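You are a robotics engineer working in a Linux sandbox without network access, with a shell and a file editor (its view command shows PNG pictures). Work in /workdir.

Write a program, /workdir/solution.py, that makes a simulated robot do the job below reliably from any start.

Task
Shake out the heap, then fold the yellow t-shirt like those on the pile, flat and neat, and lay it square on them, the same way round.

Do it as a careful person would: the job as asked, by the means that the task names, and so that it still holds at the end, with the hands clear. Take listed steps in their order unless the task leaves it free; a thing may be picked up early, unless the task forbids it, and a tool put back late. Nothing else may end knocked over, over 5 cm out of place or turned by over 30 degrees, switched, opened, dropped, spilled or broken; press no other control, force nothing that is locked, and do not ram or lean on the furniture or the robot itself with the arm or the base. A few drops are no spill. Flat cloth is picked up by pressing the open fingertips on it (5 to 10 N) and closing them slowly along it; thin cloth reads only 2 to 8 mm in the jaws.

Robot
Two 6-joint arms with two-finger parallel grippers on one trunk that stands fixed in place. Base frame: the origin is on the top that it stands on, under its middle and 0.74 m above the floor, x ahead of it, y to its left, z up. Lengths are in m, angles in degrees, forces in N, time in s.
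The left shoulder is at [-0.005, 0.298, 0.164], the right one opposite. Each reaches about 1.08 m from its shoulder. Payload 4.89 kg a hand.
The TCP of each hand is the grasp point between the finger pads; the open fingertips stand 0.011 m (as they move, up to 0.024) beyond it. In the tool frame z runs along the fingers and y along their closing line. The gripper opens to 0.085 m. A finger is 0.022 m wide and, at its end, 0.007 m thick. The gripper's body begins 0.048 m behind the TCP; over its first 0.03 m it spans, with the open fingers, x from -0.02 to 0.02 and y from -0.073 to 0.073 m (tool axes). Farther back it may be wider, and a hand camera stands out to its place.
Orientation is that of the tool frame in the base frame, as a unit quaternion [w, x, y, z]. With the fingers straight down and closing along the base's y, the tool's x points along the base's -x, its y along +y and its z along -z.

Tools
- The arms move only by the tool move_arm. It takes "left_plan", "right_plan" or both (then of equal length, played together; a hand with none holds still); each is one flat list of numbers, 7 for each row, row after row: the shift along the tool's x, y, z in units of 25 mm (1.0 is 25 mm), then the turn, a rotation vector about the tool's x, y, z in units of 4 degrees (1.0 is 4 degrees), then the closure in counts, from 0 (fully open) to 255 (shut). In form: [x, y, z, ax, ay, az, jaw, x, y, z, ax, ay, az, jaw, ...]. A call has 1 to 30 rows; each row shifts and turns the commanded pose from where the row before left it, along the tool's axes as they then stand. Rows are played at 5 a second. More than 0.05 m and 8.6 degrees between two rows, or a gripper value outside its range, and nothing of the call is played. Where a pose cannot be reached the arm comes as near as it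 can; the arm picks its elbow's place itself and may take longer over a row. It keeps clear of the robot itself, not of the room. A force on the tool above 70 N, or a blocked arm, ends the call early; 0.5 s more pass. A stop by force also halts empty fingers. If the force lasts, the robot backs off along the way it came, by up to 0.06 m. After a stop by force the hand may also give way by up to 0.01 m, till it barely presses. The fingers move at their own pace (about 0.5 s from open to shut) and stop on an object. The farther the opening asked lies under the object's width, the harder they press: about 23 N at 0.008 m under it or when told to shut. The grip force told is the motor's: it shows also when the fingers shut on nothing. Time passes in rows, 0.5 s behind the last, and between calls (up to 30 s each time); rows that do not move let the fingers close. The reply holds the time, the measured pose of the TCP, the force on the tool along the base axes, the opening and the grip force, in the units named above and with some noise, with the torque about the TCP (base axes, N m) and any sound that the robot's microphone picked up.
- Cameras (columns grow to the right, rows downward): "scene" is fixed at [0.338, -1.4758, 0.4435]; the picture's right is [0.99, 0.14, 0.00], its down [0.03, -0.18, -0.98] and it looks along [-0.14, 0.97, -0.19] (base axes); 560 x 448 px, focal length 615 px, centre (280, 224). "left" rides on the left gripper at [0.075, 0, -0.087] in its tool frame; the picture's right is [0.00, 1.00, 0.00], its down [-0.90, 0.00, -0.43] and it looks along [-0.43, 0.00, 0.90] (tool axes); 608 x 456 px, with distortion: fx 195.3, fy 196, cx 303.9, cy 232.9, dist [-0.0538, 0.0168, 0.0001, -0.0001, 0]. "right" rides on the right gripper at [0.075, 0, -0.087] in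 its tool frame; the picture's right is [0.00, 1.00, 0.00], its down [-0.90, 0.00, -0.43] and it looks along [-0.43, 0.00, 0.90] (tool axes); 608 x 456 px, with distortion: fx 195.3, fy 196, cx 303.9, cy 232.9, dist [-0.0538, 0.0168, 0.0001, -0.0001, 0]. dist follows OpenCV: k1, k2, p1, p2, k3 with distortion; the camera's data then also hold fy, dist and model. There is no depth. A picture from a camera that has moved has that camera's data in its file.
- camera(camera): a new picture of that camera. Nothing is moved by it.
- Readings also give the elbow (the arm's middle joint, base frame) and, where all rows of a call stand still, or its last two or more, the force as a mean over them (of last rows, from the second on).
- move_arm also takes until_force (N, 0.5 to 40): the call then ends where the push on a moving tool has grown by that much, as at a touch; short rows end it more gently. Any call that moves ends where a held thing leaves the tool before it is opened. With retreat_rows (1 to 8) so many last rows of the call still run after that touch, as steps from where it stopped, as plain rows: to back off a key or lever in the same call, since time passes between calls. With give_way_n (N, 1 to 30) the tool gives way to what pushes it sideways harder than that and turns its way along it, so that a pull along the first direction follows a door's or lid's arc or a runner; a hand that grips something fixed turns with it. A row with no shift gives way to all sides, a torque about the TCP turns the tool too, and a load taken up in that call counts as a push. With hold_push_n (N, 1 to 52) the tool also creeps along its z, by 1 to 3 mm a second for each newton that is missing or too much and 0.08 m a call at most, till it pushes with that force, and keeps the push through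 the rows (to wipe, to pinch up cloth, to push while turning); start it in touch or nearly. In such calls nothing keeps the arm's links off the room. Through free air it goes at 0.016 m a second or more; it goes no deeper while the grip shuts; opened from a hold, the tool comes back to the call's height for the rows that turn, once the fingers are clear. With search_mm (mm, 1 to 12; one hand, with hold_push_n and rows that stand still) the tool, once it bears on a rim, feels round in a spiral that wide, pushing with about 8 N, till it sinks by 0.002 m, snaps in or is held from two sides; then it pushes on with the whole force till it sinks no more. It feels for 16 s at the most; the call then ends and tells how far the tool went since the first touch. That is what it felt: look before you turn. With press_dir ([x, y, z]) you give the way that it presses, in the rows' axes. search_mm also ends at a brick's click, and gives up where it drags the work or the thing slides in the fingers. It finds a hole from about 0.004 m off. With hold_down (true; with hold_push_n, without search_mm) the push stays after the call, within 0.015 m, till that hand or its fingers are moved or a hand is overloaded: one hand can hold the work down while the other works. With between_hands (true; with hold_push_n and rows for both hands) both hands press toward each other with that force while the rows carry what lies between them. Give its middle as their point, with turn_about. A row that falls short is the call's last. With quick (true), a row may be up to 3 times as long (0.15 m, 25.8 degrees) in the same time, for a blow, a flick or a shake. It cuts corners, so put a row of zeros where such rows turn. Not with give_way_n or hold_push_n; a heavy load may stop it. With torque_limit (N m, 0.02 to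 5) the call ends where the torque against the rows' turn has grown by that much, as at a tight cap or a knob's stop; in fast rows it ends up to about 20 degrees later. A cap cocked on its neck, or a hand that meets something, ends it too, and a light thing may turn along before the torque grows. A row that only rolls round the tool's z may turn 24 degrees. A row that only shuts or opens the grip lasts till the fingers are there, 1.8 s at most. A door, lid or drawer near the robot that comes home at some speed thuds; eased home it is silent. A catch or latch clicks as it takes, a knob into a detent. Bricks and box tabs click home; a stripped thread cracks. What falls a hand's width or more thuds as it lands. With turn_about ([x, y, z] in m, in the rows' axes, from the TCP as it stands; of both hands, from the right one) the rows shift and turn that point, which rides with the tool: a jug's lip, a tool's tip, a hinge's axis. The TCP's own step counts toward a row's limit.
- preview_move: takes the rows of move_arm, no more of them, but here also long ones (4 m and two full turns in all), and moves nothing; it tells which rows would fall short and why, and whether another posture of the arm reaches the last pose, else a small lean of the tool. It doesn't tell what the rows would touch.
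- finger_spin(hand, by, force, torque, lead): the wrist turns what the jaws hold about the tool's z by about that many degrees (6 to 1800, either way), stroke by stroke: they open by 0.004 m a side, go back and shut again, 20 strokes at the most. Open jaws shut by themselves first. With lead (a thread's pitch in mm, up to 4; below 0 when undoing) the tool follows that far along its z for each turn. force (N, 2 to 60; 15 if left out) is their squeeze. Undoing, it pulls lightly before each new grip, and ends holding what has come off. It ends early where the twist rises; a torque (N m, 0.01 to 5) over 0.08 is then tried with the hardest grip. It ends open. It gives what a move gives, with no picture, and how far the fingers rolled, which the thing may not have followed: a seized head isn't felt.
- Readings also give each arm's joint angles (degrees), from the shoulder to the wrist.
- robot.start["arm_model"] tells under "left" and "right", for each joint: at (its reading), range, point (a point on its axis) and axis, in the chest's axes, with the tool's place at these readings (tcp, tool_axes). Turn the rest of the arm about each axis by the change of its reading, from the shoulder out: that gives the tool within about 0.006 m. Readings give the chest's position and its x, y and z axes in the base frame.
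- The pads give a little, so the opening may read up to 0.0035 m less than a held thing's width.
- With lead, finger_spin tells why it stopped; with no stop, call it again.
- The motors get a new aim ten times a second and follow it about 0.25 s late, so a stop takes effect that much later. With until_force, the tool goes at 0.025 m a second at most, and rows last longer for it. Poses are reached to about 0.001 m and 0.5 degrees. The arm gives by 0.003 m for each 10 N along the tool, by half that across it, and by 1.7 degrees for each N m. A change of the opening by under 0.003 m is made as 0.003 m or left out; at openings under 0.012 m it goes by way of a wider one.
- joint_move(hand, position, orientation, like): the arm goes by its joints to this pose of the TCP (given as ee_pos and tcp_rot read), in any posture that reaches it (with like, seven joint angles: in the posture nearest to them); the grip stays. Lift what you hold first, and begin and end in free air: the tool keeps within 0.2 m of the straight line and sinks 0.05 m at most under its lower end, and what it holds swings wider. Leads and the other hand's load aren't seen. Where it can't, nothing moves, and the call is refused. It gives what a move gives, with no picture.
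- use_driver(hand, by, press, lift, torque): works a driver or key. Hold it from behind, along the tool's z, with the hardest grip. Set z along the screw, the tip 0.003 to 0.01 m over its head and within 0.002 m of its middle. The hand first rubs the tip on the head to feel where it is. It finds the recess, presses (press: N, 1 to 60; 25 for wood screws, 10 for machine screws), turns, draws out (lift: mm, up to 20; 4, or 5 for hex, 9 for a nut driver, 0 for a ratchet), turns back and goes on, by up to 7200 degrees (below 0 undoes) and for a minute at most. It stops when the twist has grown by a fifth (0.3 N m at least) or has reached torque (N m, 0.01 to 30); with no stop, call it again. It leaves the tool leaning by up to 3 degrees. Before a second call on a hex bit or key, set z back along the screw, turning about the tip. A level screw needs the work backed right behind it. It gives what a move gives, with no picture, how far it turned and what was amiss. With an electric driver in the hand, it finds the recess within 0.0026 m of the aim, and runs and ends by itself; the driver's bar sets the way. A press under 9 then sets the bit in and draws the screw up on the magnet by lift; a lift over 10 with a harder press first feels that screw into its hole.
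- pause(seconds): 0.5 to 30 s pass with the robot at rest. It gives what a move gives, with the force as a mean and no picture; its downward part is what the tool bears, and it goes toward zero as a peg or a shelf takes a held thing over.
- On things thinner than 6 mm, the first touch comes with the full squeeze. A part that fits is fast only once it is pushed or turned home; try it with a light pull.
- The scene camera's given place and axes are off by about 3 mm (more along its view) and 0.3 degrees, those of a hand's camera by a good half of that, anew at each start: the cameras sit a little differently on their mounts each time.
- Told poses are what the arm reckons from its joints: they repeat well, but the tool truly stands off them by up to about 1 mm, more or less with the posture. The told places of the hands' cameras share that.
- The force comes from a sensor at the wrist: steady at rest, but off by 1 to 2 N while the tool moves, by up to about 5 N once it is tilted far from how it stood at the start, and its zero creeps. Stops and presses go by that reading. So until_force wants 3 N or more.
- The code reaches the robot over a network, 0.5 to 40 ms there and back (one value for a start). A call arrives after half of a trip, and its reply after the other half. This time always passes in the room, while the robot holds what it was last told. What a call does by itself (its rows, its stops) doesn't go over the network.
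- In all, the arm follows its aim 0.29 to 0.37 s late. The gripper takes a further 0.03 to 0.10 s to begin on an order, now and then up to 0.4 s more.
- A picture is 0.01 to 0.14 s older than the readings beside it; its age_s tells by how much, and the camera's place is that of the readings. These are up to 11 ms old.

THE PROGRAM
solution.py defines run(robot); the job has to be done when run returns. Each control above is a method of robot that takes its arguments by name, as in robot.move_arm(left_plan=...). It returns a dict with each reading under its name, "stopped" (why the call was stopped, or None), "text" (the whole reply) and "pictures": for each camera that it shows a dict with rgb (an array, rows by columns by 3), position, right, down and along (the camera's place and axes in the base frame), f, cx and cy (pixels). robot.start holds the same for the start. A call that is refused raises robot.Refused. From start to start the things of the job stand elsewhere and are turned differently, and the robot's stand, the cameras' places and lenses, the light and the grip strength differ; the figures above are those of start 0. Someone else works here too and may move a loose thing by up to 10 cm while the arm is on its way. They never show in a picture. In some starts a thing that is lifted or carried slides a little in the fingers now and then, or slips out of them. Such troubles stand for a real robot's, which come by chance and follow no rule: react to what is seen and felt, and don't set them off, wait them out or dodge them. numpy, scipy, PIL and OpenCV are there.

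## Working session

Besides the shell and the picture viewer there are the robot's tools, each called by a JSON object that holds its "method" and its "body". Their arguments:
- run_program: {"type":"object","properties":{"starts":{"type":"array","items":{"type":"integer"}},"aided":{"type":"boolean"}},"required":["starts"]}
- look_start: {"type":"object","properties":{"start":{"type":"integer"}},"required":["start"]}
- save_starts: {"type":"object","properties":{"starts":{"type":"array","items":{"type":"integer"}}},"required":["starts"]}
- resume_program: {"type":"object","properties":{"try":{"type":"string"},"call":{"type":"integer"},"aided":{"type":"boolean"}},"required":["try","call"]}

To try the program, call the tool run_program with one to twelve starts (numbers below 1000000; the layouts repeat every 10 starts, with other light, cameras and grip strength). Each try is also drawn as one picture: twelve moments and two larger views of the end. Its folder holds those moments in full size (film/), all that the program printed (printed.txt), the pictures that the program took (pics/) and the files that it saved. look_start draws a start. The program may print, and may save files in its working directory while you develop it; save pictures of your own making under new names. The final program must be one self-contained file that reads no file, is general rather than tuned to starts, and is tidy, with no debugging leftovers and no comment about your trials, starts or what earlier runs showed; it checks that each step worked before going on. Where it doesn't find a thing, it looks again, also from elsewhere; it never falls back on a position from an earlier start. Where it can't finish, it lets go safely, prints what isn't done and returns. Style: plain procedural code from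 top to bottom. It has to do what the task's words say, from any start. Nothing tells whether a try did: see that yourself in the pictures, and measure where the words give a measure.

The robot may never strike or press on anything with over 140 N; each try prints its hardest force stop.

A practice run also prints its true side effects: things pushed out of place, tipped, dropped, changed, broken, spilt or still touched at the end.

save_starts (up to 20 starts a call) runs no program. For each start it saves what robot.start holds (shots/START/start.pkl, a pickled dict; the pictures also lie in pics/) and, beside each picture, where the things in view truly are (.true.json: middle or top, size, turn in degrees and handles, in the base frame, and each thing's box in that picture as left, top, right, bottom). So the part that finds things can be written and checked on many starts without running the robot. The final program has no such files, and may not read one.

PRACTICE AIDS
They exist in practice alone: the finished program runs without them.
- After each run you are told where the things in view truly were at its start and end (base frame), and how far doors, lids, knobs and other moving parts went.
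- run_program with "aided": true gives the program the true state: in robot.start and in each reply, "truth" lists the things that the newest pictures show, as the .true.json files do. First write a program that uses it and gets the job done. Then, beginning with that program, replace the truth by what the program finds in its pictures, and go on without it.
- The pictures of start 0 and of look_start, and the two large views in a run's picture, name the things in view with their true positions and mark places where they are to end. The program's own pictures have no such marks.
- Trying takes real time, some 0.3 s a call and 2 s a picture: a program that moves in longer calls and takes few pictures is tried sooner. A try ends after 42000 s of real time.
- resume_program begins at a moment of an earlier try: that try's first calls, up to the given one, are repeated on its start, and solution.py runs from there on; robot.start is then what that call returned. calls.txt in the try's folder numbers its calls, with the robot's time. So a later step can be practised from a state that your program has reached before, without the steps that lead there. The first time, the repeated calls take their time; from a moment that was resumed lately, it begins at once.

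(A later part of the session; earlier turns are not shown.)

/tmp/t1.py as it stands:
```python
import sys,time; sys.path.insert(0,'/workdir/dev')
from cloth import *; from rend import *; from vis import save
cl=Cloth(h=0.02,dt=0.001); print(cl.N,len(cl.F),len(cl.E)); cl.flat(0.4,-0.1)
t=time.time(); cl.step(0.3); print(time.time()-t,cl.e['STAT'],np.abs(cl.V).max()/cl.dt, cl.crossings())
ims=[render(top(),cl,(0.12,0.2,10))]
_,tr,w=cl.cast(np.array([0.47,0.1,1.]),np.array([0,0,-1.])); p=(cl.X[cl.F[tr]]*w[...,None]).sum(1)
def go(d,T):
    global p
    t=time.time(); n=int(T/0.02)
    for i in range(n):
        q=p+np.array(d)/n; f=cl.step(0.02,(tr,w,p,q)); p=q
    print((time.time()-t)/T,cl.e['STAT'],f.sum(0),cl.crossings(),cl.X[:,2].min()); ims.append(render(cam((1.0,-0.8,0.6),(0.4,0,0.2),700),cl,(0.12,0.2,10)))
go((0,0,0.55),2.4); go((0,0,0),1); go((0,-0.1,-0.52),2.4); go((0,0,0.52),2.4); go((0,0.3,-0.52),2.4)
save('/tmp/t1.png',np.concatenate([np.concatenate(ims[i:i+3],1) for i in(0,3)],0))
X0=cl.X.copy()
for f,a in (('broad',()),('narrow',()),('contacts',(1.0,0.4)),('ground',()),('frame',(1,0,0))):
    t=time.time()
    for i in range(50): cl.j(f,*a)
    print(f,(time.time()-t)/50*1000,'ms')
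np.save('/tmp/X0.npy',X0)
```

```bash
cd /workdir/dev; cat mock.py stage.py full.py ex.py sub.py t4.py; ls /workdir /workdir/*/ | head -100
```

```text
"""Mock robot on the offline cloth."""
import os; os.environ['OPENBLAS_NUM_THREADS']='1'; os.environ['OMP_NUM_THREADS']='1'
import sys, pickle, time, numpy as np, cv2
cv2.setNumThreads(1)
from scipy.spatial.transform import Rotation as Rot
from cloth import Cloth
import rend, vis
ST=pickle.load(open('/workdir/shots/0/start.pkl','rb')); AM=ST['arm_model']; IDX=[0,1,3,4,5,6]; HANDS=('left','right')
def rotm(v):
    a=np.sqrt(v@v)
    if a<1e-9: return np.eye(3)
    x,y,z=v/a; K=np.array([[0,-z,y],[z,0,-x],[-y,x,0]]); return np.eye(3)+np.sin(a)*K+(1-np.cos(a))*K@K
def rotv(R):
    v=np.array([R[2,1]-R[1,2],R[0,2]-R[2,0],R[1,0]-R[0,1]])/2; s=np.sqrt(v@v); return v*(np.arctan2(s,(np.trace(R)-1)/2)/s if s>1e-9 else 1)
MD={h:(np.array(AM[h]['point'])[IDX]+[0,0,0.164],np.array(AM[h]['axis'])[IDX],np.array(AM[h]['at'])[IDX],np.array(AM[h]['tcp'])+[0,0,0.164],Rot.from_matrix(np.array(AM[h]['tool_axes']).T).as_matrix(),np.array(AM[h]['range'])[IDX]) for h in HANDS}
def fk(h,q):
    Pn,Ax,at,tcp,T,_=MD[h]; R=np.eye(3); t=np.zeros(3); pts=[]; axs=[]
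    for p,a,d in zip(Pn,Ax,np.radians(q-at)):
        pts.append(R@p+t); axs.append(R@a); r=rotm(a/np.sqrt(a@a)*d); t=R@(p-r@p)+t; R=R@r
    return R@tcp+t,R@T,np.array(pts),np.array(axs)
def ik(h,p,R,q):
    q=q.copy(); rg=MD[h][5]
    for _ in range(15):
        P,RR,pts,axs=fk(h,q); e=np.r_[p-P,0.3*rotv(R@RR.T)]
        if e@e<4e-8: break
        J=np.r_[np.cross(axs,P-pts).T,0.3*axs.T]; dq=np.degrees(J.T@np.linalg.solve(J@J.T+1e-4*np.eye(6),e)); q=np.clip(q+dq*min(1,15/np.abs(dq).max()),rg[:,0],rg[:,1])
    return q,np.sqrt(e@e)
def tip(g): return np.sqrt(0.0568**2-(g/2-0.0054)**2)-0.0325
def body(h,q,gap):
    p,R,J,A=fk(h,q); n=(J[1]-J[0])/np.linalg.norm(J[1]-J[0]); x,y,z=R.T; el=J[2]+n*0.131; G=(170,170,172); K=(35,35,37)
    C=[('base',J[0]*[1,1,0],J[0]+[0,0,0.02],0.068,K),('shoulder',J[0],J[1]+n*0.01,0.062,K),('upper',J[1],el,0.055,G),('elbow',el+n*0.01,J[2],0.06,K),('fore',J[2],J[3],0.042,G),('w1',J[3]-n*0.01,J[4],0.043,K),
       ('w2',J[4],J[5],0.043,K),('w3',J[5]-z*0.01,p-z*0.115,0.043,K),('cam',p+x*0.075-z*0.095,p+x*0.05-z*0.12,0.02,K)]
    for sg in(1,-1): C+=[('link',p-z*0.09+y*sg*0.025,p-z*0.045+y*sg*(0.022+gap*0.45),0.018,K),('finger',p-z*0.04+y*sg*(gap/2+0.012),p+z*(tip(gap)-0.008)+y*sg*(gap/2+0.004),0.008,K)]
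    return C
MAST=[('mast',np.array([-0.01,-0.02,0.1]),np.array([-0.19,-0.02,0.9]),0.016,(40,50,70)),('foot',np.array([-0.0,0.01,0.0]),np.array([-0.0,0.01,0.03]),0.042,(90,90,90)),('bracket',np.array([-0.07,-0.0,0.115]),np.array([0.015,-0.0,0.115]),0.035,(30,30,40))]
TT=np.linspace(0,1,9)[:,None]
def clear(A,B):
    a=np.array([c[1]+(c[2]-c[1])*TT for c in A]); p=np.array([c[1] for c in B]); d=np.array([c[2] for c in B])-p
    w=a[:,:,None]-p; t=np.clip((w*d).sum(-1)/(d*d).sum(-1),0,1); D=np.linalg.norm(w-t[...,None]*d,axis=-1).min(1)-np.array([c[3] for c in A])[:,None]-np.array([c[3] for c in B]); i,j=np.unravel_index(D.argmin(),D.shape)
    return D[i,j],A[i][0],B[j][0]
class Hand:
    def __init__(s,h):
        s.h=h; s.q=MD[h][2].copy(); s.p,s.R=fk(h,s.q)[:2]; s.f1=[s.p.copy(),s.R.copy()]; s.f2=[s.p.copy(),s.R.copy()]; s.cmd=[s.p.copy(),s.R.copy()]; s.gap=s.want=0.085; s.drop(); s.F=np.zeros(3)
    def drop(s): s.tri=[]; s.w=[]; s.loc=[]; s.fing=[]; s.goal=[]; s.armed=set(); s.shut=False; s.nl={1:0,-1:0}
    def targets(s):
        if not s.tri: return np.zeros((0,3))
        f=np.array(s.fing)[:,None]; return s.p+(np.array(s.loc)+np.abs(f)*[0,0,tip(s.gap)]+f*[0,s.gap/2,0])@s.R.T
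class Refused(Exception): pass
def heap(cl,seed):
    f='/tmp/heap_%d_%d.npy'%(cl.N,seed)
    if not os.path.exists(f):
        rs=np.random.RandomState(seed); cl.flat(0.3,0,0,rs.choice([1,-1]))
        for rep in range(2):
            t=[]
            while not len(t): _,t,w=cl.cast(cl.X[rs.randint(cl.N)]+[0.002,0.001,1],np.array([0,0,-1.]))
            t,w=t[:2],w[:2]; p=(cl.X[cl.F[t]]*w[...,None]).sum(1)
            for d,T in [((0,0,0.42),1.0)]+[((*rs.randn(2)*0.035,-0.085),0.25) for _ in range(4)]:
                for i in range(int(T/0.02)): q=p+np.array(d)*0.02/T; cl.step(0.02,(t,w,p,q)); p=q
            cl.step(0.8)
        np.save(f,cl.X-np.r_[cl.X[:,:2].mean(0),0])
    return np.load(f)
class Mock:
    Refused=Refused; free=False
    def __init__(s,seed=0,cl=None,state=None,slip=0.0,**kw):
        s.rs=rs=np.random.RandomState(seed); s.cl=cl=cl or Cloth(**kw); s.H={h:Hand(h) for h in HANDS}; s.t=0.; s.awake=0.; s.film=[]; s.filming=0; s.warn={}; s.slip=slip; s.nextfilm=0; s.view=None
        s.pile=(rs.uniform(0.09,0.155),rs.uniform(0.17,0.21),rs.uniform(-21,21))
        if state is None: cl.set(heap(cl,seed)@rotm(np.array([0,0,rs.uniform(0,6.3)])).T+[rs.uniform(0.14,0.19),rs.uniform(-0.21,-0.18),0])
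        elif not isinstance(state,str): cl.set(state)
        cl.pile(*s.pile); s.camerr={h:(rs.randn(3)*0.001,rotm(rs.randn(3)*0.002)) for h in HANDS}; s.cast=np.exp(rs.randn(3)*0.05+rs.randn()*0.12)
        s.start=s.reply(); s.start['arm_model']=AM; s.start['pictures']={h:s.picture(h) for h in HANDS}
    def say(s,k,v):
        if k not in s.warn or s.t-s.warn[k]>5: print('      !! t=%.1f'%s.t,k,v)
        s.warn[k]=s.t
    def reply(s,stopped=None):
        r={'stopped':stopped,'text':'clock','clock':round(s.t,1),'pictures':{}}
        for h,H in s.H.items():
            q=Rot.from_matrix(H.R).as_quat(); r[h+'_ee_pos']=np.round(H.p,4).tolist(); r[h+'_tcp_rot']=[q[3],*q[:3]]
            r[h+'_opening']=round(max(0.002,0.0009*(H.nl[1]+H.nl[-1])) if H.shut and H.tri else H.gap,4); r[h+'_grip_force']=20. if H.want<0.002 else 0.; r[h+'_contact_force']=np.round(H.F,1).tolist()
            r[h+'_joint angles']=np.insert(H.q,2,0).round(1).tolist()
        return r
    def support(s,p):
        x,y,a=s.pile; c,n=np.cos(np.radians(a)),np.sin(np.radians(a)); d=p[:2]-[x,y]
        return 0.042 if abs(d@[c,n])<0.105 and abs(d@[-n,c])<0.086 else 0.0
    def grip(s,H,dt):
        cl=s.cl; x,y,z=H.R.T; cl_up=None
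        if H.want>H.gap+0.002 and H.tri:
            H.drop(); cl.still=0; near=np.linalg.norm(cl.X-H.p,axis=1)<0.09; O=[o for o in s.H.values() if o.tri]
            for _ in range(25): cl.V[near]=0; cl.step(cl.dt,(O[0].tri,O[0].w,O[0].targets(),O[0].targets()) if O else None)
            cl.V[near]=0
        if H.want>H.gap: H.gap=min(H.want,H.gap+0.17*dt); H.armed=set(); H.shut=False; return
        if H.shut or H.want>=H.gap: return
        if (H.p+z*tip(H.gap))[2]<cl.X[:,2].max()+0.01 and np.abs(cl.X-H.p).max(1).min()<0.07:
            for sg in(1,-1):
                for ox in(-0.007,0.007):
                    if (sg,ox) in H.armed: continue
                    o=H.p+z*tip(H.gap)+y*sg*H.gap/2+x*ox; t,k,w=cl.cast(o,np.array([0,0,-1.])); m=(t>-0.045)&(t<0.012+0.002*len(t))
                    if m.any() and t[m].min()<0.002:
                        H.armed.add((sg,ox)); H.nl[sg]=max(H.nl[sg],m.sum())
                        for i,(a,b,c) in enumerate(zip(t[m],k[m],w[m])): H.tri.append(b); H.w.append(c); H.fing.append(sg); H.loc.append(np.array([ox,0,0])+H.R.T@[0,0,-a]); H.goal.append(np.array([ox,0,0])+H.R.T@[0,0,min(-a,-t[m].max()+(m.sum()-1-i)*cl.D*1.1)])
        H.loc=[a+(b-a)*0.25 for a,b in zip(H.loc,H.goal)]
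        n=max(H.nl.values()); stop=max(H.want,min(0.03,2*n*cl.D*0.9)); H.gap=max(min(stop,H.gap),H.gap-0.17*dt)
        L=(cl.X-H.p)@H.R; cl.e['ACC'][(np.abs(L[:,0])<0.025)&(np.abs(L[:,1])<H.gap/2+0.002)&(np.abs(L[:,2])<0.04),:3]=z*cl.g*8*bool(H.tri)+[0,0,cl.g]
        if H.gap<=stop+1e-6 and H.want<0.003:
            H.shut=True
            for ox in(-0.007,0.007):
                for dz in(0.006,0.012,0.02):
                    loc=np.array([ox,0,tip(H.gap)-dz]); t,k,w=cl.cast(H.p+H.R@loc,y)
                    for a,b,c in zip(t,k,w):
                        if abs(a)<H.gap/2+0.005: H.tri.append(b); H.w.append(c); H.fing.append(0); H.loc.append(loc+[0,a,0])
    def tick(s,dt=0.02):
        cl=s.cl; old=[]; moving=False; cl.e['ACC'][:,:3]=[0,0,cl.g]
        for H in s.H.values():
            a=H.targets(); k=1-np.exp(-dt/0.1); p0=H.p.copy(); g0=H.gap
            for f,g in((H.f1,H.cmd),(H.f2,H.f1)): f[0]=f[0]+(g[0]-f[0])*k; f[1]=f[1]@rotm(rotv(f[1].T@g[1])*k)
            H.p,H.R=H.f2[0].copy(),H.f2[1]; H.F=np.zeros(3); z=H.R[:,2]; pen=0
            for sg in(1,-1):
                o=H.p+z*tip(H.gap)+H.R[:,1]*sg*(H.gap/2+0.003); o[2]-=abs(H.R[2,0])*0.011; fl=s.support(o)
                if o[2]<fl+0.03 and not H.tri: fl+=0.0009*len(cl.cast(o,np.array([0,0,-1.]))[0])
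                pen=max(pen,fl-o[2])
            if pen>0: H.p[2]+=pen; H.F[2]=pen*3300
            if H.F[2]>45: s.say('press '+H.h,H.F[2].round())
            s.grip(H,dt); b=H.targets()
            if len(a)!=len(b): a=np.r_[a[:len(b)],b[len(a):]]
            old.append((a,b)); moving|=bool(H.tri) and (np.abs(a-b).max()>2e-5 or g0!=H.gap)
            if H.shut and H.tri and s.slip and H.p[2]>0.08 and s.rs.rand()<s.slip*dt: print('      (slip %s t=%.1f)'%(H.h,s.t)); H.drop(); H.shut=True; H.gap=0; old[-1]=(a[:0],b[:0]); s.lost=True; moving=True
        if moving: cl.still=0
        Hs=list(s.H.values())
        if cl.still<10:
            X0=cl.X.copy(); tri=Hs[0].tri+Hs[1].tri; s.awake+=dt
            F=cl.step(dt,(tri,Hs[0].w+Hs[1].w,np.r_[old[0][0],old[1][0]],np.r_[old[0][1],old[1][1]]) if tri else None)
            n=len(Hs[0].tri); Hs[0].Fc=F[:n].sum(0); Hs[1].Fc=F[n:].sum(0)
            cl.still=cl.still+1 if np.percentile(np.abs(cl.X-X0),99.5)<0.006*dt else 0
        for H in Hs:
            if H.tri: H.F=H.F+H.Fc
        s.t+=dt
        if os.environ.get('XC') and cl.still<10:
            c=cl.crossings()
            if (c>0)!=(getattr(s,'xc',0)>0): print('   XC',c,round(s.t,2),[(H.shut,len(H.tri),round(H.gap,3),H.F.round(1).tolist()) for H in Hs],cl.uv[cl.F[cl.e['STAT'][6]]].mean(0).round(3),cl.sd[cl.F[cl.e['STAT'][6]]],cl.uv[cl.E[cl.e['STAT'][7]]].mean(0).round(3),cl.sd[cl.E[cl.e['STAT'][7]]])
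            s.xc=c
        if s.filming and s.t>=s.nextfilm and cl.still<10: s.nextfilm=s.t+s.filming; s.film.append((s.t,cl.X.copy(),[(H.q.copy(),H.p.copy(),H.R.copy(),H.gap) for H in Hs]))
    def check(s):
        B={h:body(h,H.q,H.gap) for h,H in s.H.items()}; d=clear(B['left'],B['right'])
        if d[0]<0.005: s.say('arms',d)
        for h,C in B.items():
            d=clear(C[2:],MAST)
            if d[0]<0.005: s.say('mast '+h,d)
            d=clear(C[6:],C[:3])
            if d[0]<0.005: s.say('self '+h,d)
            for c in C[2:]:
                if max(c[1][0],c[2][0])+c[3]>0.697: s.say('wall '+h,c[0])
                if c[0]!='finger' and min(c[1][2]-s.support(c[1]),c[2][2]-s.support(c[2]))-c[3]<0.002: s.say('table '+h,c[0])
            if abs(s.H[h].q[4])<10: s.say('singular '+h,s.H[h].q.round())
    def wait(s,T):
        for _ in range(int(round(T/0.02))): s.tick()
    def pause(s,seconds): s.wait(seconds); return s.reply()
    def move_arm(s,left_plan=None,right_plan=None,quick=False,until_force=None,**kw):
        plans={h:np.reshape(P,(-1,7)) for h,P in(('left',left_plan),('right',right_plan)) if P is not None}; n=len(next(iter(plans.values()))); assert 0<n<=30; b=3 if quick else 1
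        for P in plans.values(): assert len(P)==n and (np.linalg.norm(P[:,:3],axis=1)<=2*b+1e-6).all() and (np.linalg.norm(P[:,3:6],axis=1)*4<=8.6*b+1e-6).all(),P
        F0={h:s.H[h].F.copy() for h in plans}; stopped=None; s.lost=False; s.wait(0.1); aim={h:[s.H[h].p.copy(),s.H[h].R.copy()] for h in plans}
        for i in range(n):
            T=0.2; goal={}
            for h,P in plans.items():
                H=s.H[h]; p,R=aim[h]; aim[h]=[p+R@P[i,:3]*0.025,R@rotm(np.radians(P[i,3:6]*4))]; q,e=(H.q,0) if s.free else ik(h,*aim[h],H.q)
                if e>0.003: s.say('reach '+h,(round(e,3),q.round(),aim[h][0].round(2)))
                T=max(T,np.abs(q-H.q).max()/(150 if quick else 90)); H.q=q; goal[h]=(H.cmd[0],H.cmd[1],*(fk(h,q)[:2] if e>0.003 else aim[h])); w=0.085*(1-P[i,6]/255)
                if abs(w-H.want)>1e-4 and np.abs(P[i,:6]).max()<0.05: T=max(T,0.9)
                H.want=w
                if until_force: T=max(T,np.linalg.norm(P[i,:3]))
            s.check(); m=int(round(T/0.02))
            for k in range(1,m+1):
                for h,(p,R,p2,R2) in goal.items(): s.H[h].cmd=[p+(p2-p)*k/m,R@rotm(rotv(R.T@R2)*k/m)]
                s.tick()
                if until_force and any(np.linalg.norm(s.H[h].F-F0[h])>until_force for h in plans): stopped='the force on the tool changed by as much as was asked'
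                if s.lost: stopped='the held thing left the tool'
                if max(np.linalg.norm(H.F) for H in s.H.values())>70: stopped='force above 70'; s.say('FORCE',0)
                if stopped: break
            if stopped:
                for h in plans: H=s.H[h]; H.cmd=[H.f1[0].copy(),H.f1[1].copy()]; H.q=ik(h,*H.cmd,H.q)[0]
                break
        s.wait(0.7); return s.reply(stopped)
    def tubes(s,skip=None):
        return [c[1:] for h,H in s.H.items() for c in body(h,H.q,H.gap) if not(h==skip and c[0] in('cam','w3','w2'))]+[c[1:] for c in MAST]
    def picture(s,h):
        H=s.H[h]; ref=ST['pictures']['left']; A=np.array([[0,1,0],[-0.9026,0,-0.4306],[-0.4306,0,0.9026]]); pic={k:ref[k] for k in('f','fy','cx','cy','dist')}
        mk=lambda d,R:dict(pic,position=H.p+H.R@([0.075,0,-0.087]+d),right=H.R@R@A[0],down=H.R@R@A[1],along=H.R@R@A[2])
        rgb=rend.render(mk(*s.camerr[h]),s.cl,s.pile,s.tubes(h),s.rs); return dict(mk(np.zeros(3),np.eye(3)),rgb=np.clip(rgb*s.cast,0,255).astype(np.uint8))
    def camera(s,camera): s.wait(0.04); return {'pictures':{camera:s.picture(camera if camera!='scene' else 'left')},'truth':[s.truth()]}
    def at(s,u,v,sd=1): return s.cl.X[s.cl.near(u,v,sd)].astype(float)
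    def truth(s):
        T=s.cl.T; return dict(own_corners=[s.at(sg*T[k][0],T[k][1]).round(3).tolist() for k in('hem','st') for sg in(-1,1)],neck=s.at(0,0.015,-1).round(3).tolist(),lies_open=0,top_z=round(float(s.cl.X[:,2].max()),3))
    def shot(s,view=None,arms=False,X=None): return rend.render(view or rend.top(),s.cl,s.pile,s.tubes() if arms else (),X=X)
    def frames(s,view,items=None):
        out=[]
        for t,X,hs in (items or s.film):
            tb=[c[1:] for h,(q,p,R,g) in zip(HANDS,hs) for c in body(h,ik(h,p,R,q)[0],g)[7:]]; im=rend.render(view,s.cl,s.pile,tb,X=X); cv2.putText(im,'%.1f'%t,(5,30),0,1,(0,0,0),2); out.append(im)
        return out
def sheet(f,ims,cols,scale=1.0):
    ims=[cv2.resize(i,None,fx=scale,fy=scale,interpolation=cv2.INTER_AREA) for i in ims]; ims+=[ims[0]*0]*(-len(ims)%cols)
    vis.save(f,np.concatenate([np.concatenate(ims[i:i+cols],1) for i in range(0,len(ims),cols)],0))
"""stage.py: runs from a synthetic diagonal lay on"""
from full import *
def diag(a):
    seed,up,mirror=a; IMS.clear(); STATES.clear(); state.clear(); out=io.StringIO(); t=time.time()
    with contextlib.redirect_stdout(out):
        kw=params(seed); cl=Cloth(**kw); cl.flat(0.42,-0.1,90+(37 if mirror else -37)+(180 if mirror else 0),up); m=Mock(seed,cl,'keep'); print('CASE',a,kw,np.round(m.pile,3))
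        try:
            begin(m); draw_pattern(); find_pile(); sh=find_shirt((0.42,-0.1)); T=m.truth()['own_corners']; C=np.array(T)[:,:2]
            r=C[np.argmin(C[:,1])]; l=C[np.argmax(C[:,1])]; p,inw=end_grip(sh,r)
            take(sh,[{1:[pose_at(p,0,inw+wrap(2*(90-inw))/2,gap=0.06)]}],[ON_CLOTH]); G['spread_between_ends'](sh,l)
            G['run'](m) if False else rest(m)
        except Exception: traceback.print_exc(file=out)
        print('  end t=%.0f awake %.0f cpu %.0f'%(m.t,m.awake,time.time()-t))
    pickle.dump((list(IMS),list(STATES),m.pile,kw),open('/tmp/stage_%d.pkl'%seed,'wb')); print(out.getvalue(),flush=True); return list(IMS)
def rest(m):
    for i in range(3):
        shirt=find_shirt((0.41,-0.11)); pose=next_spreading_step(shirt)
        if pose is not None: break
    else: return
    shirt=fold(shirt,pose); packet=neat_packet(shirt); find_pile(); G['draw_onto_pile'](shirt,packet); find_pile()
def no(*a): raise Exception('shake_out')
if __name__=='__main__':
    G['shake_out']=no
    R=Pool(2).map(diag,[(int(s),1 if int(s)%2 else -1,int(s)//2%2) for s in sys.argv[1:]],1); n=8
    sheet('/tmp/a.png',sum([r+[r[0]*0]*(-len(r)%n) for r in R if r],[]),n,0.4)
"""full.py seed... : whole runs in the offline sim, one picture row each"""
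from ex import *
import functools, io, contextlib, traceback
import ex; G=vars(ex)
def traced(name,after=None):
    f=G[name]
    def g(*a,**k):
        t=time.time()
        try: r=f(*a,**k)
        except Trouble as e: print('  %.1f %s TROUBLE %s'%(state['robot'].t,name,e)) if name!='choose' else 0; raise
        if after: after(r,a,time.time()-t)
        return r
    G[name]=g
def shot(name):
    def after(r,a,dt):
        m=state['robot']; m.wait(0.3); im=m.shot(rend.top(0.33,-0.02,1250)); cv2.putText(im,'%s %.0f x%d'%(name,m.t,m.cl.crossings()),(5,30),0,0.9,(0,0,0),2); IMS.append(im); print('  %.1f (awake %.1f) %s'%(m.t,m.awake,name)); STATES.append((name,m.cl.X.copy()))
    return after
IMS=[]; STATES=[]
for n in('draw_out','spread_between_ends','lay_sideways','fold_over','draw_onto_pile'): traced(n,shot(n))
traced('recognise',lambda r,a,dt:print('     fit',r[0],'%.1f mm'%(r[1]*1000),'red',len(a[0]['red'])))
traced('measure',lambda r,a,dt:print('     box',{k:np.round(v,3).tolist() for k,v in r.items()}))
traced('plan',lambda r,a,dt:PL.append((round(r[1],3),round(r[2]))))
PL=[]
def chosen(r,a,dt):
    if len(a[1])>1: print('     plan',PL,'%.1fs'%dt)
    PL.clear()
traced('choose',chosen); traced('travel',lambda r,a,dt:PL.clear())
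def params(seed):
    rs=np.random.RandomState(seed+99); return dict(h=0.016,dt=0.001,B=rs.choice([1.5e-6,3e-6,5e-6]))
def one(seed):
    IMS.clear(); STATES.clear(); state.clear(); out=io.StringIO(); t=time.time()
    with contextlib.redirect_stdout(out):
        kw=params(seed); m=Mock(seed,Cloth(**kw)); print('SEED',seed,kw,np.round(m.pile,3))
        try: run(m)
        except Exception: traceback.print_exc(file=out)
        print('  end t=%.0f awake %.0f cpu %.0f'%(m.t,m.awake,time.time()-t))
    pickle.dump((list(IMS),list(STATES),m.pile,kw),open('/tmp/full_%d.pkl'%seed,'wb')); print(out.getvalue(),flush=True); return list(IMS)
if __name__=='__main__':
    R=Pool(2).map(one,[int(a) for a in sys.argv[1:]],1); n=6
    sheet('/tmp/a.png',sum([r+[r[0]*0]*(-len(r)%n) for r in R if r],[]),n,0.5)
import sys; sys.path.insert(0,'/workdir/dev')
import mock
from mock import Mock, Cloth, rend, sheet, os, pickle
from multiprocessing import Pool
import glob
exec(''.join(open(f).read() for f in sorted(glob.glob('/workdir/dev/parts/[a-y]_*.py'))))
np.set_printoptions(precision=3,suppress=True,linewidth=200)
def setup(seed=0,flat=None,free=False,**kw):
    cl=Cloth(**kw)
    if flat: cl.flat(*flat)
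    m=Mock(seed,cl,'keep' if flat else None)
    if free: m.say=lambda *a:0; m.free=True
    begin(m); return m,cl
def sub(f,a,b):
    p='/workdir/dev/parts/'+f; s=open(p).read(); assert s.count(a)==1,(s.count(a),a); open(p,'w').write(s.replace(a,b))
def between(f,a,b,new):
    p='/workdir/dev/parts/'+f; s=open(p).read(); i=s.index(a); j=s.index(b,i) if b else len(s); open(p,'w').write(s[:i]+new+s[j:])
from full import *
def load(seed,i,f='stage'):
    I,S,pile,kw=pickle.load(open('/tmp/%s_%d.pkl'%(f,seed),'rb')); state.clear(); cl=Cloth(**kw); m=Mock(seed,cl,S[i][1]); begin(m); draw_pattern(); return m
def a(_):
    m=load(0,0); find_pile(); sh=find_shirt((0.41,-0.11)); m.filming=0.35; os.environ['XC']='1'; next_spreading_step(sh)
    f=[x for x in m.film]; return m.frames(rend.cam((1.1,-0.55,0.55),(0.35,-0.13,0.22),640),f[4:28])
def b(_):
    m=load(2,5); sh=None; find_pile(); sh=find_shirt((0.48,-0.22),0.012); p=neat_packet(sh); m.filming=0.6; G['draw_onto_pile'](sh,p)
    return m.frames(rend.cam((0.9,0.3,0.8),(0.33,0.0,0.0),750),m.film[:24])
def go(f): return f(0)
if __name__=='__main__':
    A,B=Pool(2).map(go,[a,b]); sheet('/tmp/a.png',A,6,0.5); sheet('/tmp/b.png',B,6,0.5)
/workdir:
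dev
pics
runs
shots
solution.py
start0

/workdir/dev/:
arm.py
base.py
cloth.py
e1.py
e2.py
e3.py
ex.py
exp.py
f1.py
f2.py
f3.py
f4.py
f5.py
full.py
g1.py
g2.py
geo.py
geo2.py
geo3.py
geo4.py
jit.py
kin.py
lib1.py
mock.py
mock0.py
mont.py
parts
rend.py
seg.py
sheet1.py
stage.py
sub.py
t1.py
t2.py
t3.py
t4.py
vis.py

/workdir/pics/:

/workdir/runs/:
002_start0
003_start0
004_start2
004_start9
005_start2
005_start5
005_start7
005_start9
006_start12
006_start13
006_start14
006_start15
006_start16
006_start17
006_start18
006_start19
006_start20
006_start21
006_start22
006_start23

/workdir/shots/:
0
1
10
11
12
13
14
15
16
17
18
19
2
3
4
5
6
7
8
9

/workdir/start0/:
pics
```

```bash
cd /workdir/dev; cat ../solution.py | tail -120; cat sheet1.py t1.py
```

```text
    return np.c_[GX[m], GY[m]]
def at(p, z): return [p[0], p[1], z]

def grip_point(P, end, inset=0.022):
    near = P[np.linalg.norm(P - end, axis=1) < 0.06]
    d = near.mean(0) - end; d /= np.linalg.norm(d)
    return end + d * inset, d

def yaw_for(h, d, prefer):
    a = np.degrees(np.arctan2(d[1], d[0]))
    return prefer + (a - prefer + 90) % 180 - 90

def pinch(goals, V, soft=False):
    w = V['gap']
    move({h: (at(p, 0.12), down(y), w) for h, (p, y) in goals.items()}, {h: (at(p, tip(w) + (0.03 if soft else 0.018)),) for h, (p, y) in goals.items()})
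    for h in goals: snap(h, 'hover')
    show('hover')
    if V['force'] or soft:
        if len(goals) == 1:
            move({h: (at(p, tip(w) - 0.004),) for h, (p, y) in goals.items()}, until_force=5)
        else:
            move({h: (at(p, tip(w) + 0.004),) for h, (p, y) in goals.items()})
        show('touch')
        move({**{h: () for h in goals}, 'n': 2}, {**{h: (None, None, 0.0) for h in goals}, 'n': V['rows'], 'ease': True}, hold_push_n=7)
    else:
        move({**{h: (at(p, tip(w) + V['dz']),) for h, (p, y) in goals.items()}, 'n': 2})
        show('touch')
        move(*[{h: (at(p, tip(g) + V['dz']), None, g) for h, (p, y) in goals.items()} for g in np.linspace(w, 0, V['rows'] + 1)[1:]])
    show('shut')
    for h in goals: snap(h, 'shut')
    return all(S['r'][h + '_opening'] > 0.0008 for h in goals)

def pinch_sure(goals, V, soft=False):
    if pinch(goals, V, soft): return True
    print('PINCH FAILED')
    move({h: (at(p, 0.08), None, 0.07) for h, (p, y) in goals.items()})
    return pinch(goals, dict(gap=0.075, force=True, rows=8), soft)

def shake(hands, V):
    if not V['shake']: return
    d = np.array({1: [0, 0, -0.1], 2: [0, 0, -0.14], 3: [0.1, 0, 0]}[V['shake']])
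    P = {h: pose(h)[0] for h in hands}
    a = {h: (P[h] + d,) for h in hands}; b = {h: (P[h],) for h in hands}
    move(a, b, a, b, a, b, quick=True)
    show('shaken')

def truth_line(tag):
    t = S.get('truth')
    if t: print('TRUTH', tag, t['own_corners'], 'neck', t['neck'], 'open', t['lies_open'], 'top', t['top_z'])

def lay_two(V, tag, width, z):
    yc = -0.08
    now = {h: pose(h) for h in HANDS}
    move({h: (at(now[h][0], 0.15),) for h in HANDS}, {h: ([0.36, yc + SIDE[h] * (width / 2 - 0.02), z], down(-90 * SIDE[h], (0, -20 * SIDE[h]))) for h in HANDS})
    show('up')
    move({h: ([0.36, yc + SIDE[h] * (width / 2 + 0.04), z],) for h in HANDS}, until_force=3)
    show('taut')
    for c in ('left', 'right', 'scene'): snap(c, tag + 'hang')
    truth_line(tag + ' hang')
    half = (pose('left')[0][1] - pose('right')[0][1]) / 2 - 0.006
    print('width', 2 * half + 0.012)
    move({h: ([0.36, yc + SIDE[h] * half, z],) for h in HANDS})
    shake(HANDS, V)
    move({h: ([0.27, yc + SIDE[h] * half, z - 0.03],) for h in HANDS}, {h: ([0.55, yc + SIDE[h] * half, 0.09],) for h in HANDS}, {h: ([0.61, yc + SIDE[h] * half, 0.04],) for h in HANDS})
    show('laid')
    move({**{h: (None, None, 0.04) for h in HANDS}, 'n': 2}, {h: ([0.6, yc + SIDE[h] * (half + 0.03), 0.14],) for h in HANDS})
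    show('free')
    move({'left': ([0.5, -0.02, 0.42], down(0), 0.085), 'right': ([0.45, -0.6, 0.35], down(0), 0.085)})
    show('look')
    pic = snap('left', tag + 'flat'); snap('scene', tag + 'flat'); truth_line(tag + ' flat')
    return shirt_points(pic)

def run(robot):
    init(robot)
    k = int(os.getcwd().split('start')[-1]) % 12
    V = dict(gap=[0.04, 0.06, 0.085][k % 3], force=k >= 8, dz=[0.0, -0.002][k // 4 % 2], rows=[3, 6][k % 2], shake=k % 4)
    print(V)
    move({'left': ([0.3, -0.15, 0.25], down(0)), 'right': ([0.2, -0.9, 0.4], down(-60))})
    P = shirt_points(snap('left', 'heap'))
    c = P.mean(0)
    ok = P[(P[:, 0] > 0.12) & (P[:, 1] > -0.26)]
    end = ok[np.argmax(np.linalg.norm(ok - c, axis=1))]
    p, d = grip_point(P, end)
    if not pinch_sure({'left': (p, yaw_for('left', d, -20))}, V, soft=True): return
    move({'left': (at(p, 0.15),)}, {'left': ([0.45, -0.15, 0.55], down(-90, (0, -45))), 'right': ([0.42, -0.62, 0.3], down(90, (0, 60)))})
    show('up1')
    shake(['left'], V)
    snap('right', 'c1hang'); snap('left', 'c1hang'); snap('scene', 'c1hang'); truth_line('c1 hang')
    move({'left': ([0.45, 0.33, 0.05], down(-90)), 'right': ([0.5, -0.3, 0.38], down(30))})
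    show('laid1')
    move({'left': (None, None, 0.05), 'n': 2}, {'left': ([0.45, 0.4, 0.15],), 'right': ([0.5, -0.15, 0.38], down(0))})
    move({'left': ([0.42, 0.62, 0.3], down(-90, (0, -60)), 0.085), 'right': ([0.5, -0.02, 0.38], down(0))})
    show('look1')
    P = shirt_points(snap('right', 'c1flat')); truth_line('c1 flat')
    end = P[np.argmax(np.linalg.norm(P - [0.45, 0.33], axis=1))]
    p, d = grip_point(P, end)
    if not pinch_sure({'right': (p, yaw_for('right', d, 70))}, V): return
    move({'right': (at(p, 0.15),)}, {'right': ([0.45, 0.15, 0.6], down(90, (0, 55)))})
    show('up2')
    shake(['right'], V)
    snap('left', 'c2hang'); snap('right', 'c2hang'); snap('scene', 'c2hang'); truth_line('c2 hang')
    move({'right': ([0.45, -0.36, 0.05], down(90)), 'left': ([0.5, 0.1, 0.38], down(0))})
    show('laid2')
    P = shirt_points(snap('left', 'c2flat')); truth_line('c2 flat')
    held = pose('right')[0][:2]
    end = P[np.argmax(np.linalg.norm(P - held, axis=1))]
    p, d = grip_point(P, end)
    if not pinch_sure({'left': (p, yaw_for('left', d, -70))}, V): return
    P = lay_two(V, 'c3', np.linalg.norm(p - held), 0.45)
    for tag, idx, width, z in (('c4', (2, 3), 0.44, 0.48), ('c5', (0, 1), 0.28, 0.5)):
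        ends = sorted([np.array(S['truth']['own_corners'][i][:2]) for i in idx], key=lambda e: -e[1])
        goals = {}
        for h, e in zip(HANDS, ends):
            p, d = grip_point(P, e)
            p[0] = min(p[0], 0.61)
            goals[h] = (p, yaw_for(h, d, -60 * SIDE[h]))
        print(goals)
        if not pinch_sure(goals, V): return
        P = lay_two(V, tag, width, z)
    robot.pause(seconds=3); show('end')
from vis import *
import glob,sys
def tile(run,tag):
    fs=[f for f in sorted(glob.glob(f'../runs/{run}/snap_*_{tag}_*.pkl')) if 'scene' not in f]
    if not fs: return np.zeros((250,375,3),np.uint8)
    d=pickle.load(open(fs[0],'rb')); res=0.002
    im=topview(d['pic'],0.2,0.7,-0.42,0.33,z=0.004,res=res,grid=False)[:250,:375].copy()
    t=d['r'].get('shirt')
    if t:
        for p,n in zip(t['own_corners']+[t['neck']],['H0','H1','S0','S1','N']):
            c=(int((p[1]+0.42)/res),int((p[0]-0.2)/res)); cv2.circle(im,c,2,(255,0,255),-1); cv2.putText(im,n,(c[0]+3,c[1]),0,0.4,(255,0,255))
    cv2.putText(im,run[-2:]+tag,(3,12),0,0.45,(0,0,0))
    return im
rows=[np.concatenate([tile(f'006_start{k}',t) for t in ['c1flat','c2flat','c3flat','c4flat','c5flat']],1) for k in sys.argv[2:]]
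save(sys.argv[1],np.concatenate(rows,0))
from ex import *
import vis
draw_pattern()
def line(a,b):
    a,b=np.array(a),np.array(b); n=bearing(b-a)+90
    if heading(n)@(np.array([0,0.0])-a)>0: n+=180
    return (n,heading(n)@a)
M=np.array([-1,1])
FOLDS=[line(HEM*M,SLEEVE),line(HEM,SLEEVE*M),(0,0),(180,0),line(HEM*M,NECK),line(HEM,NECK*M)]
def draw(pic,patch,fits,txt):
    im=vis.topview(pic,0.15,0.7,-0.42,0.33,z=0.004,res=0.002,grid=False)[:275,:375].copy(); px=lambda p:(int((p[1]+0.42)/0.002),int((p[0]-0.15)/0.002))
    for p in patch['outline']: cv2.circle(im,px(p),0,(255,255,255))
    for p in patch['red'][::7]: cv2.circle(im,px(p),0,(0,255,0))
    for (pose,e),c in zip(fits,[(255,0,255),(0,0,255)]):
        if e==min(f[1] for f in fits):
            for p in place(pose,state['rim']): cv2.circle(im,px(p),1,c,-1)
    cv2.putText(im,txt+' '+' '.join('%.1f'%(f[1]*1000) for f in fits),(3,12),0,0.45,(0,0,0)); return im
if __name__=='__main__':
    ims=[]
    for k,tag in [(k,'c3flat') for k in range(12,24)]+[(k,'c5flat') for k in(14,16,18)]+[(k,'c4flat') for k in(14,16,12)]+[(16,'c2flat'),(12,'c2flat')]:
        pic=vis.load(sorted(glob.glob(f'../runs/006_start{k}/snap_*{tag}_left.pkl'))[0]); t=time.time()
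        v=top_view(pic,0.004); P=[p for p in patches(v) if p['centre'][0]>0.3][0]; t1=time.time()
        fits=[recognise(P,[()]),recognise(P,FOLDS)]; print(k,tag,round(P['area'],4),len(P['red']),fits,'%.2f %.2f'%(t1-t,time.time()-t1))
        ims.append(draw(pic,P,fits,f'{k}{tag}'))
    sheet('/tmp/a.png',ims,5)
    for f in sorted(glob.glob('../runs/003_start0/snap*pkl')):
        print([as_packet(p) for p in patches(top_view(vis.load(f),0.038))])
```

```bash
cd /workdir/dev; python sheet1.py /tmp/a.png 12 13 14 15 16 17; python sheet1.py /tmp/b.png 18 19 20 21 22 23; ls ../runs/006_start14 ../runs/006_start14/film | head -70
```

```text
../runs/006_start14:
calls.txt
film
film.png
pics
printed.txt
snap_001_heap_left.pkl
snap_002_hover_left.pkl
snap_003_shut_left.pkl
snap_004_c1hang_right.pkl
snap_005_c1hang_left.pkl
snap_006_c1hang_scene.pkl
snap_007_c1flat_right.pkl
snap_008_hover_right.pkl
snap_009_shut_right.pkl
snap_010_c2hang_left.pkl
snap_011_c2hang_right.pkl
snap_012_c2hang_scene.pkl
snap_013_c2flat_left.pkl
snap_014_hover_left.pkl
snap_015_shut_left.pkl
snap_016_c3hang_left.pkl
snap_017_c3hang_right.pkl
snap_018_c3hang_scene.pkl
snap_019_c3flat_left.pkl
snap_020_c3flat_scene.pkl
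snap_021_hover_left.pkl
snap_022_hover_right.pkl
snap_023_shut_left.pkl
snap_024_shut_right.pkl
snap_025_c4hang_left.pkl
snap_026_c4hang_right.pkl
snap_027_c4hang_scene.pkl
snap_028_c4flat_left.pkl
snap_029_c4flat_scene.pkl
snap_030_hover_left.pkl
snap_031_hover_right.pkl
snap_032_shut_left.pkl
snap_033_shut_right.pkl
snap_034_c5hang_left.pkl
snap_035_c5hang_right.pkl
snap_036_c5hang_scene.pkl
snap_037_c5flat_left.pkl
snap_038_c5flat_scene.pkl
solution.py

../runs/006_start14/film:
00_0s.png
01_12s.png
02_25s.png
03_39s.png
04_44s.png
05_58s.png
06_73s.png
07_84s.png
08_96s.png
09_101s.png
10_121s.png
11_130s.png
```

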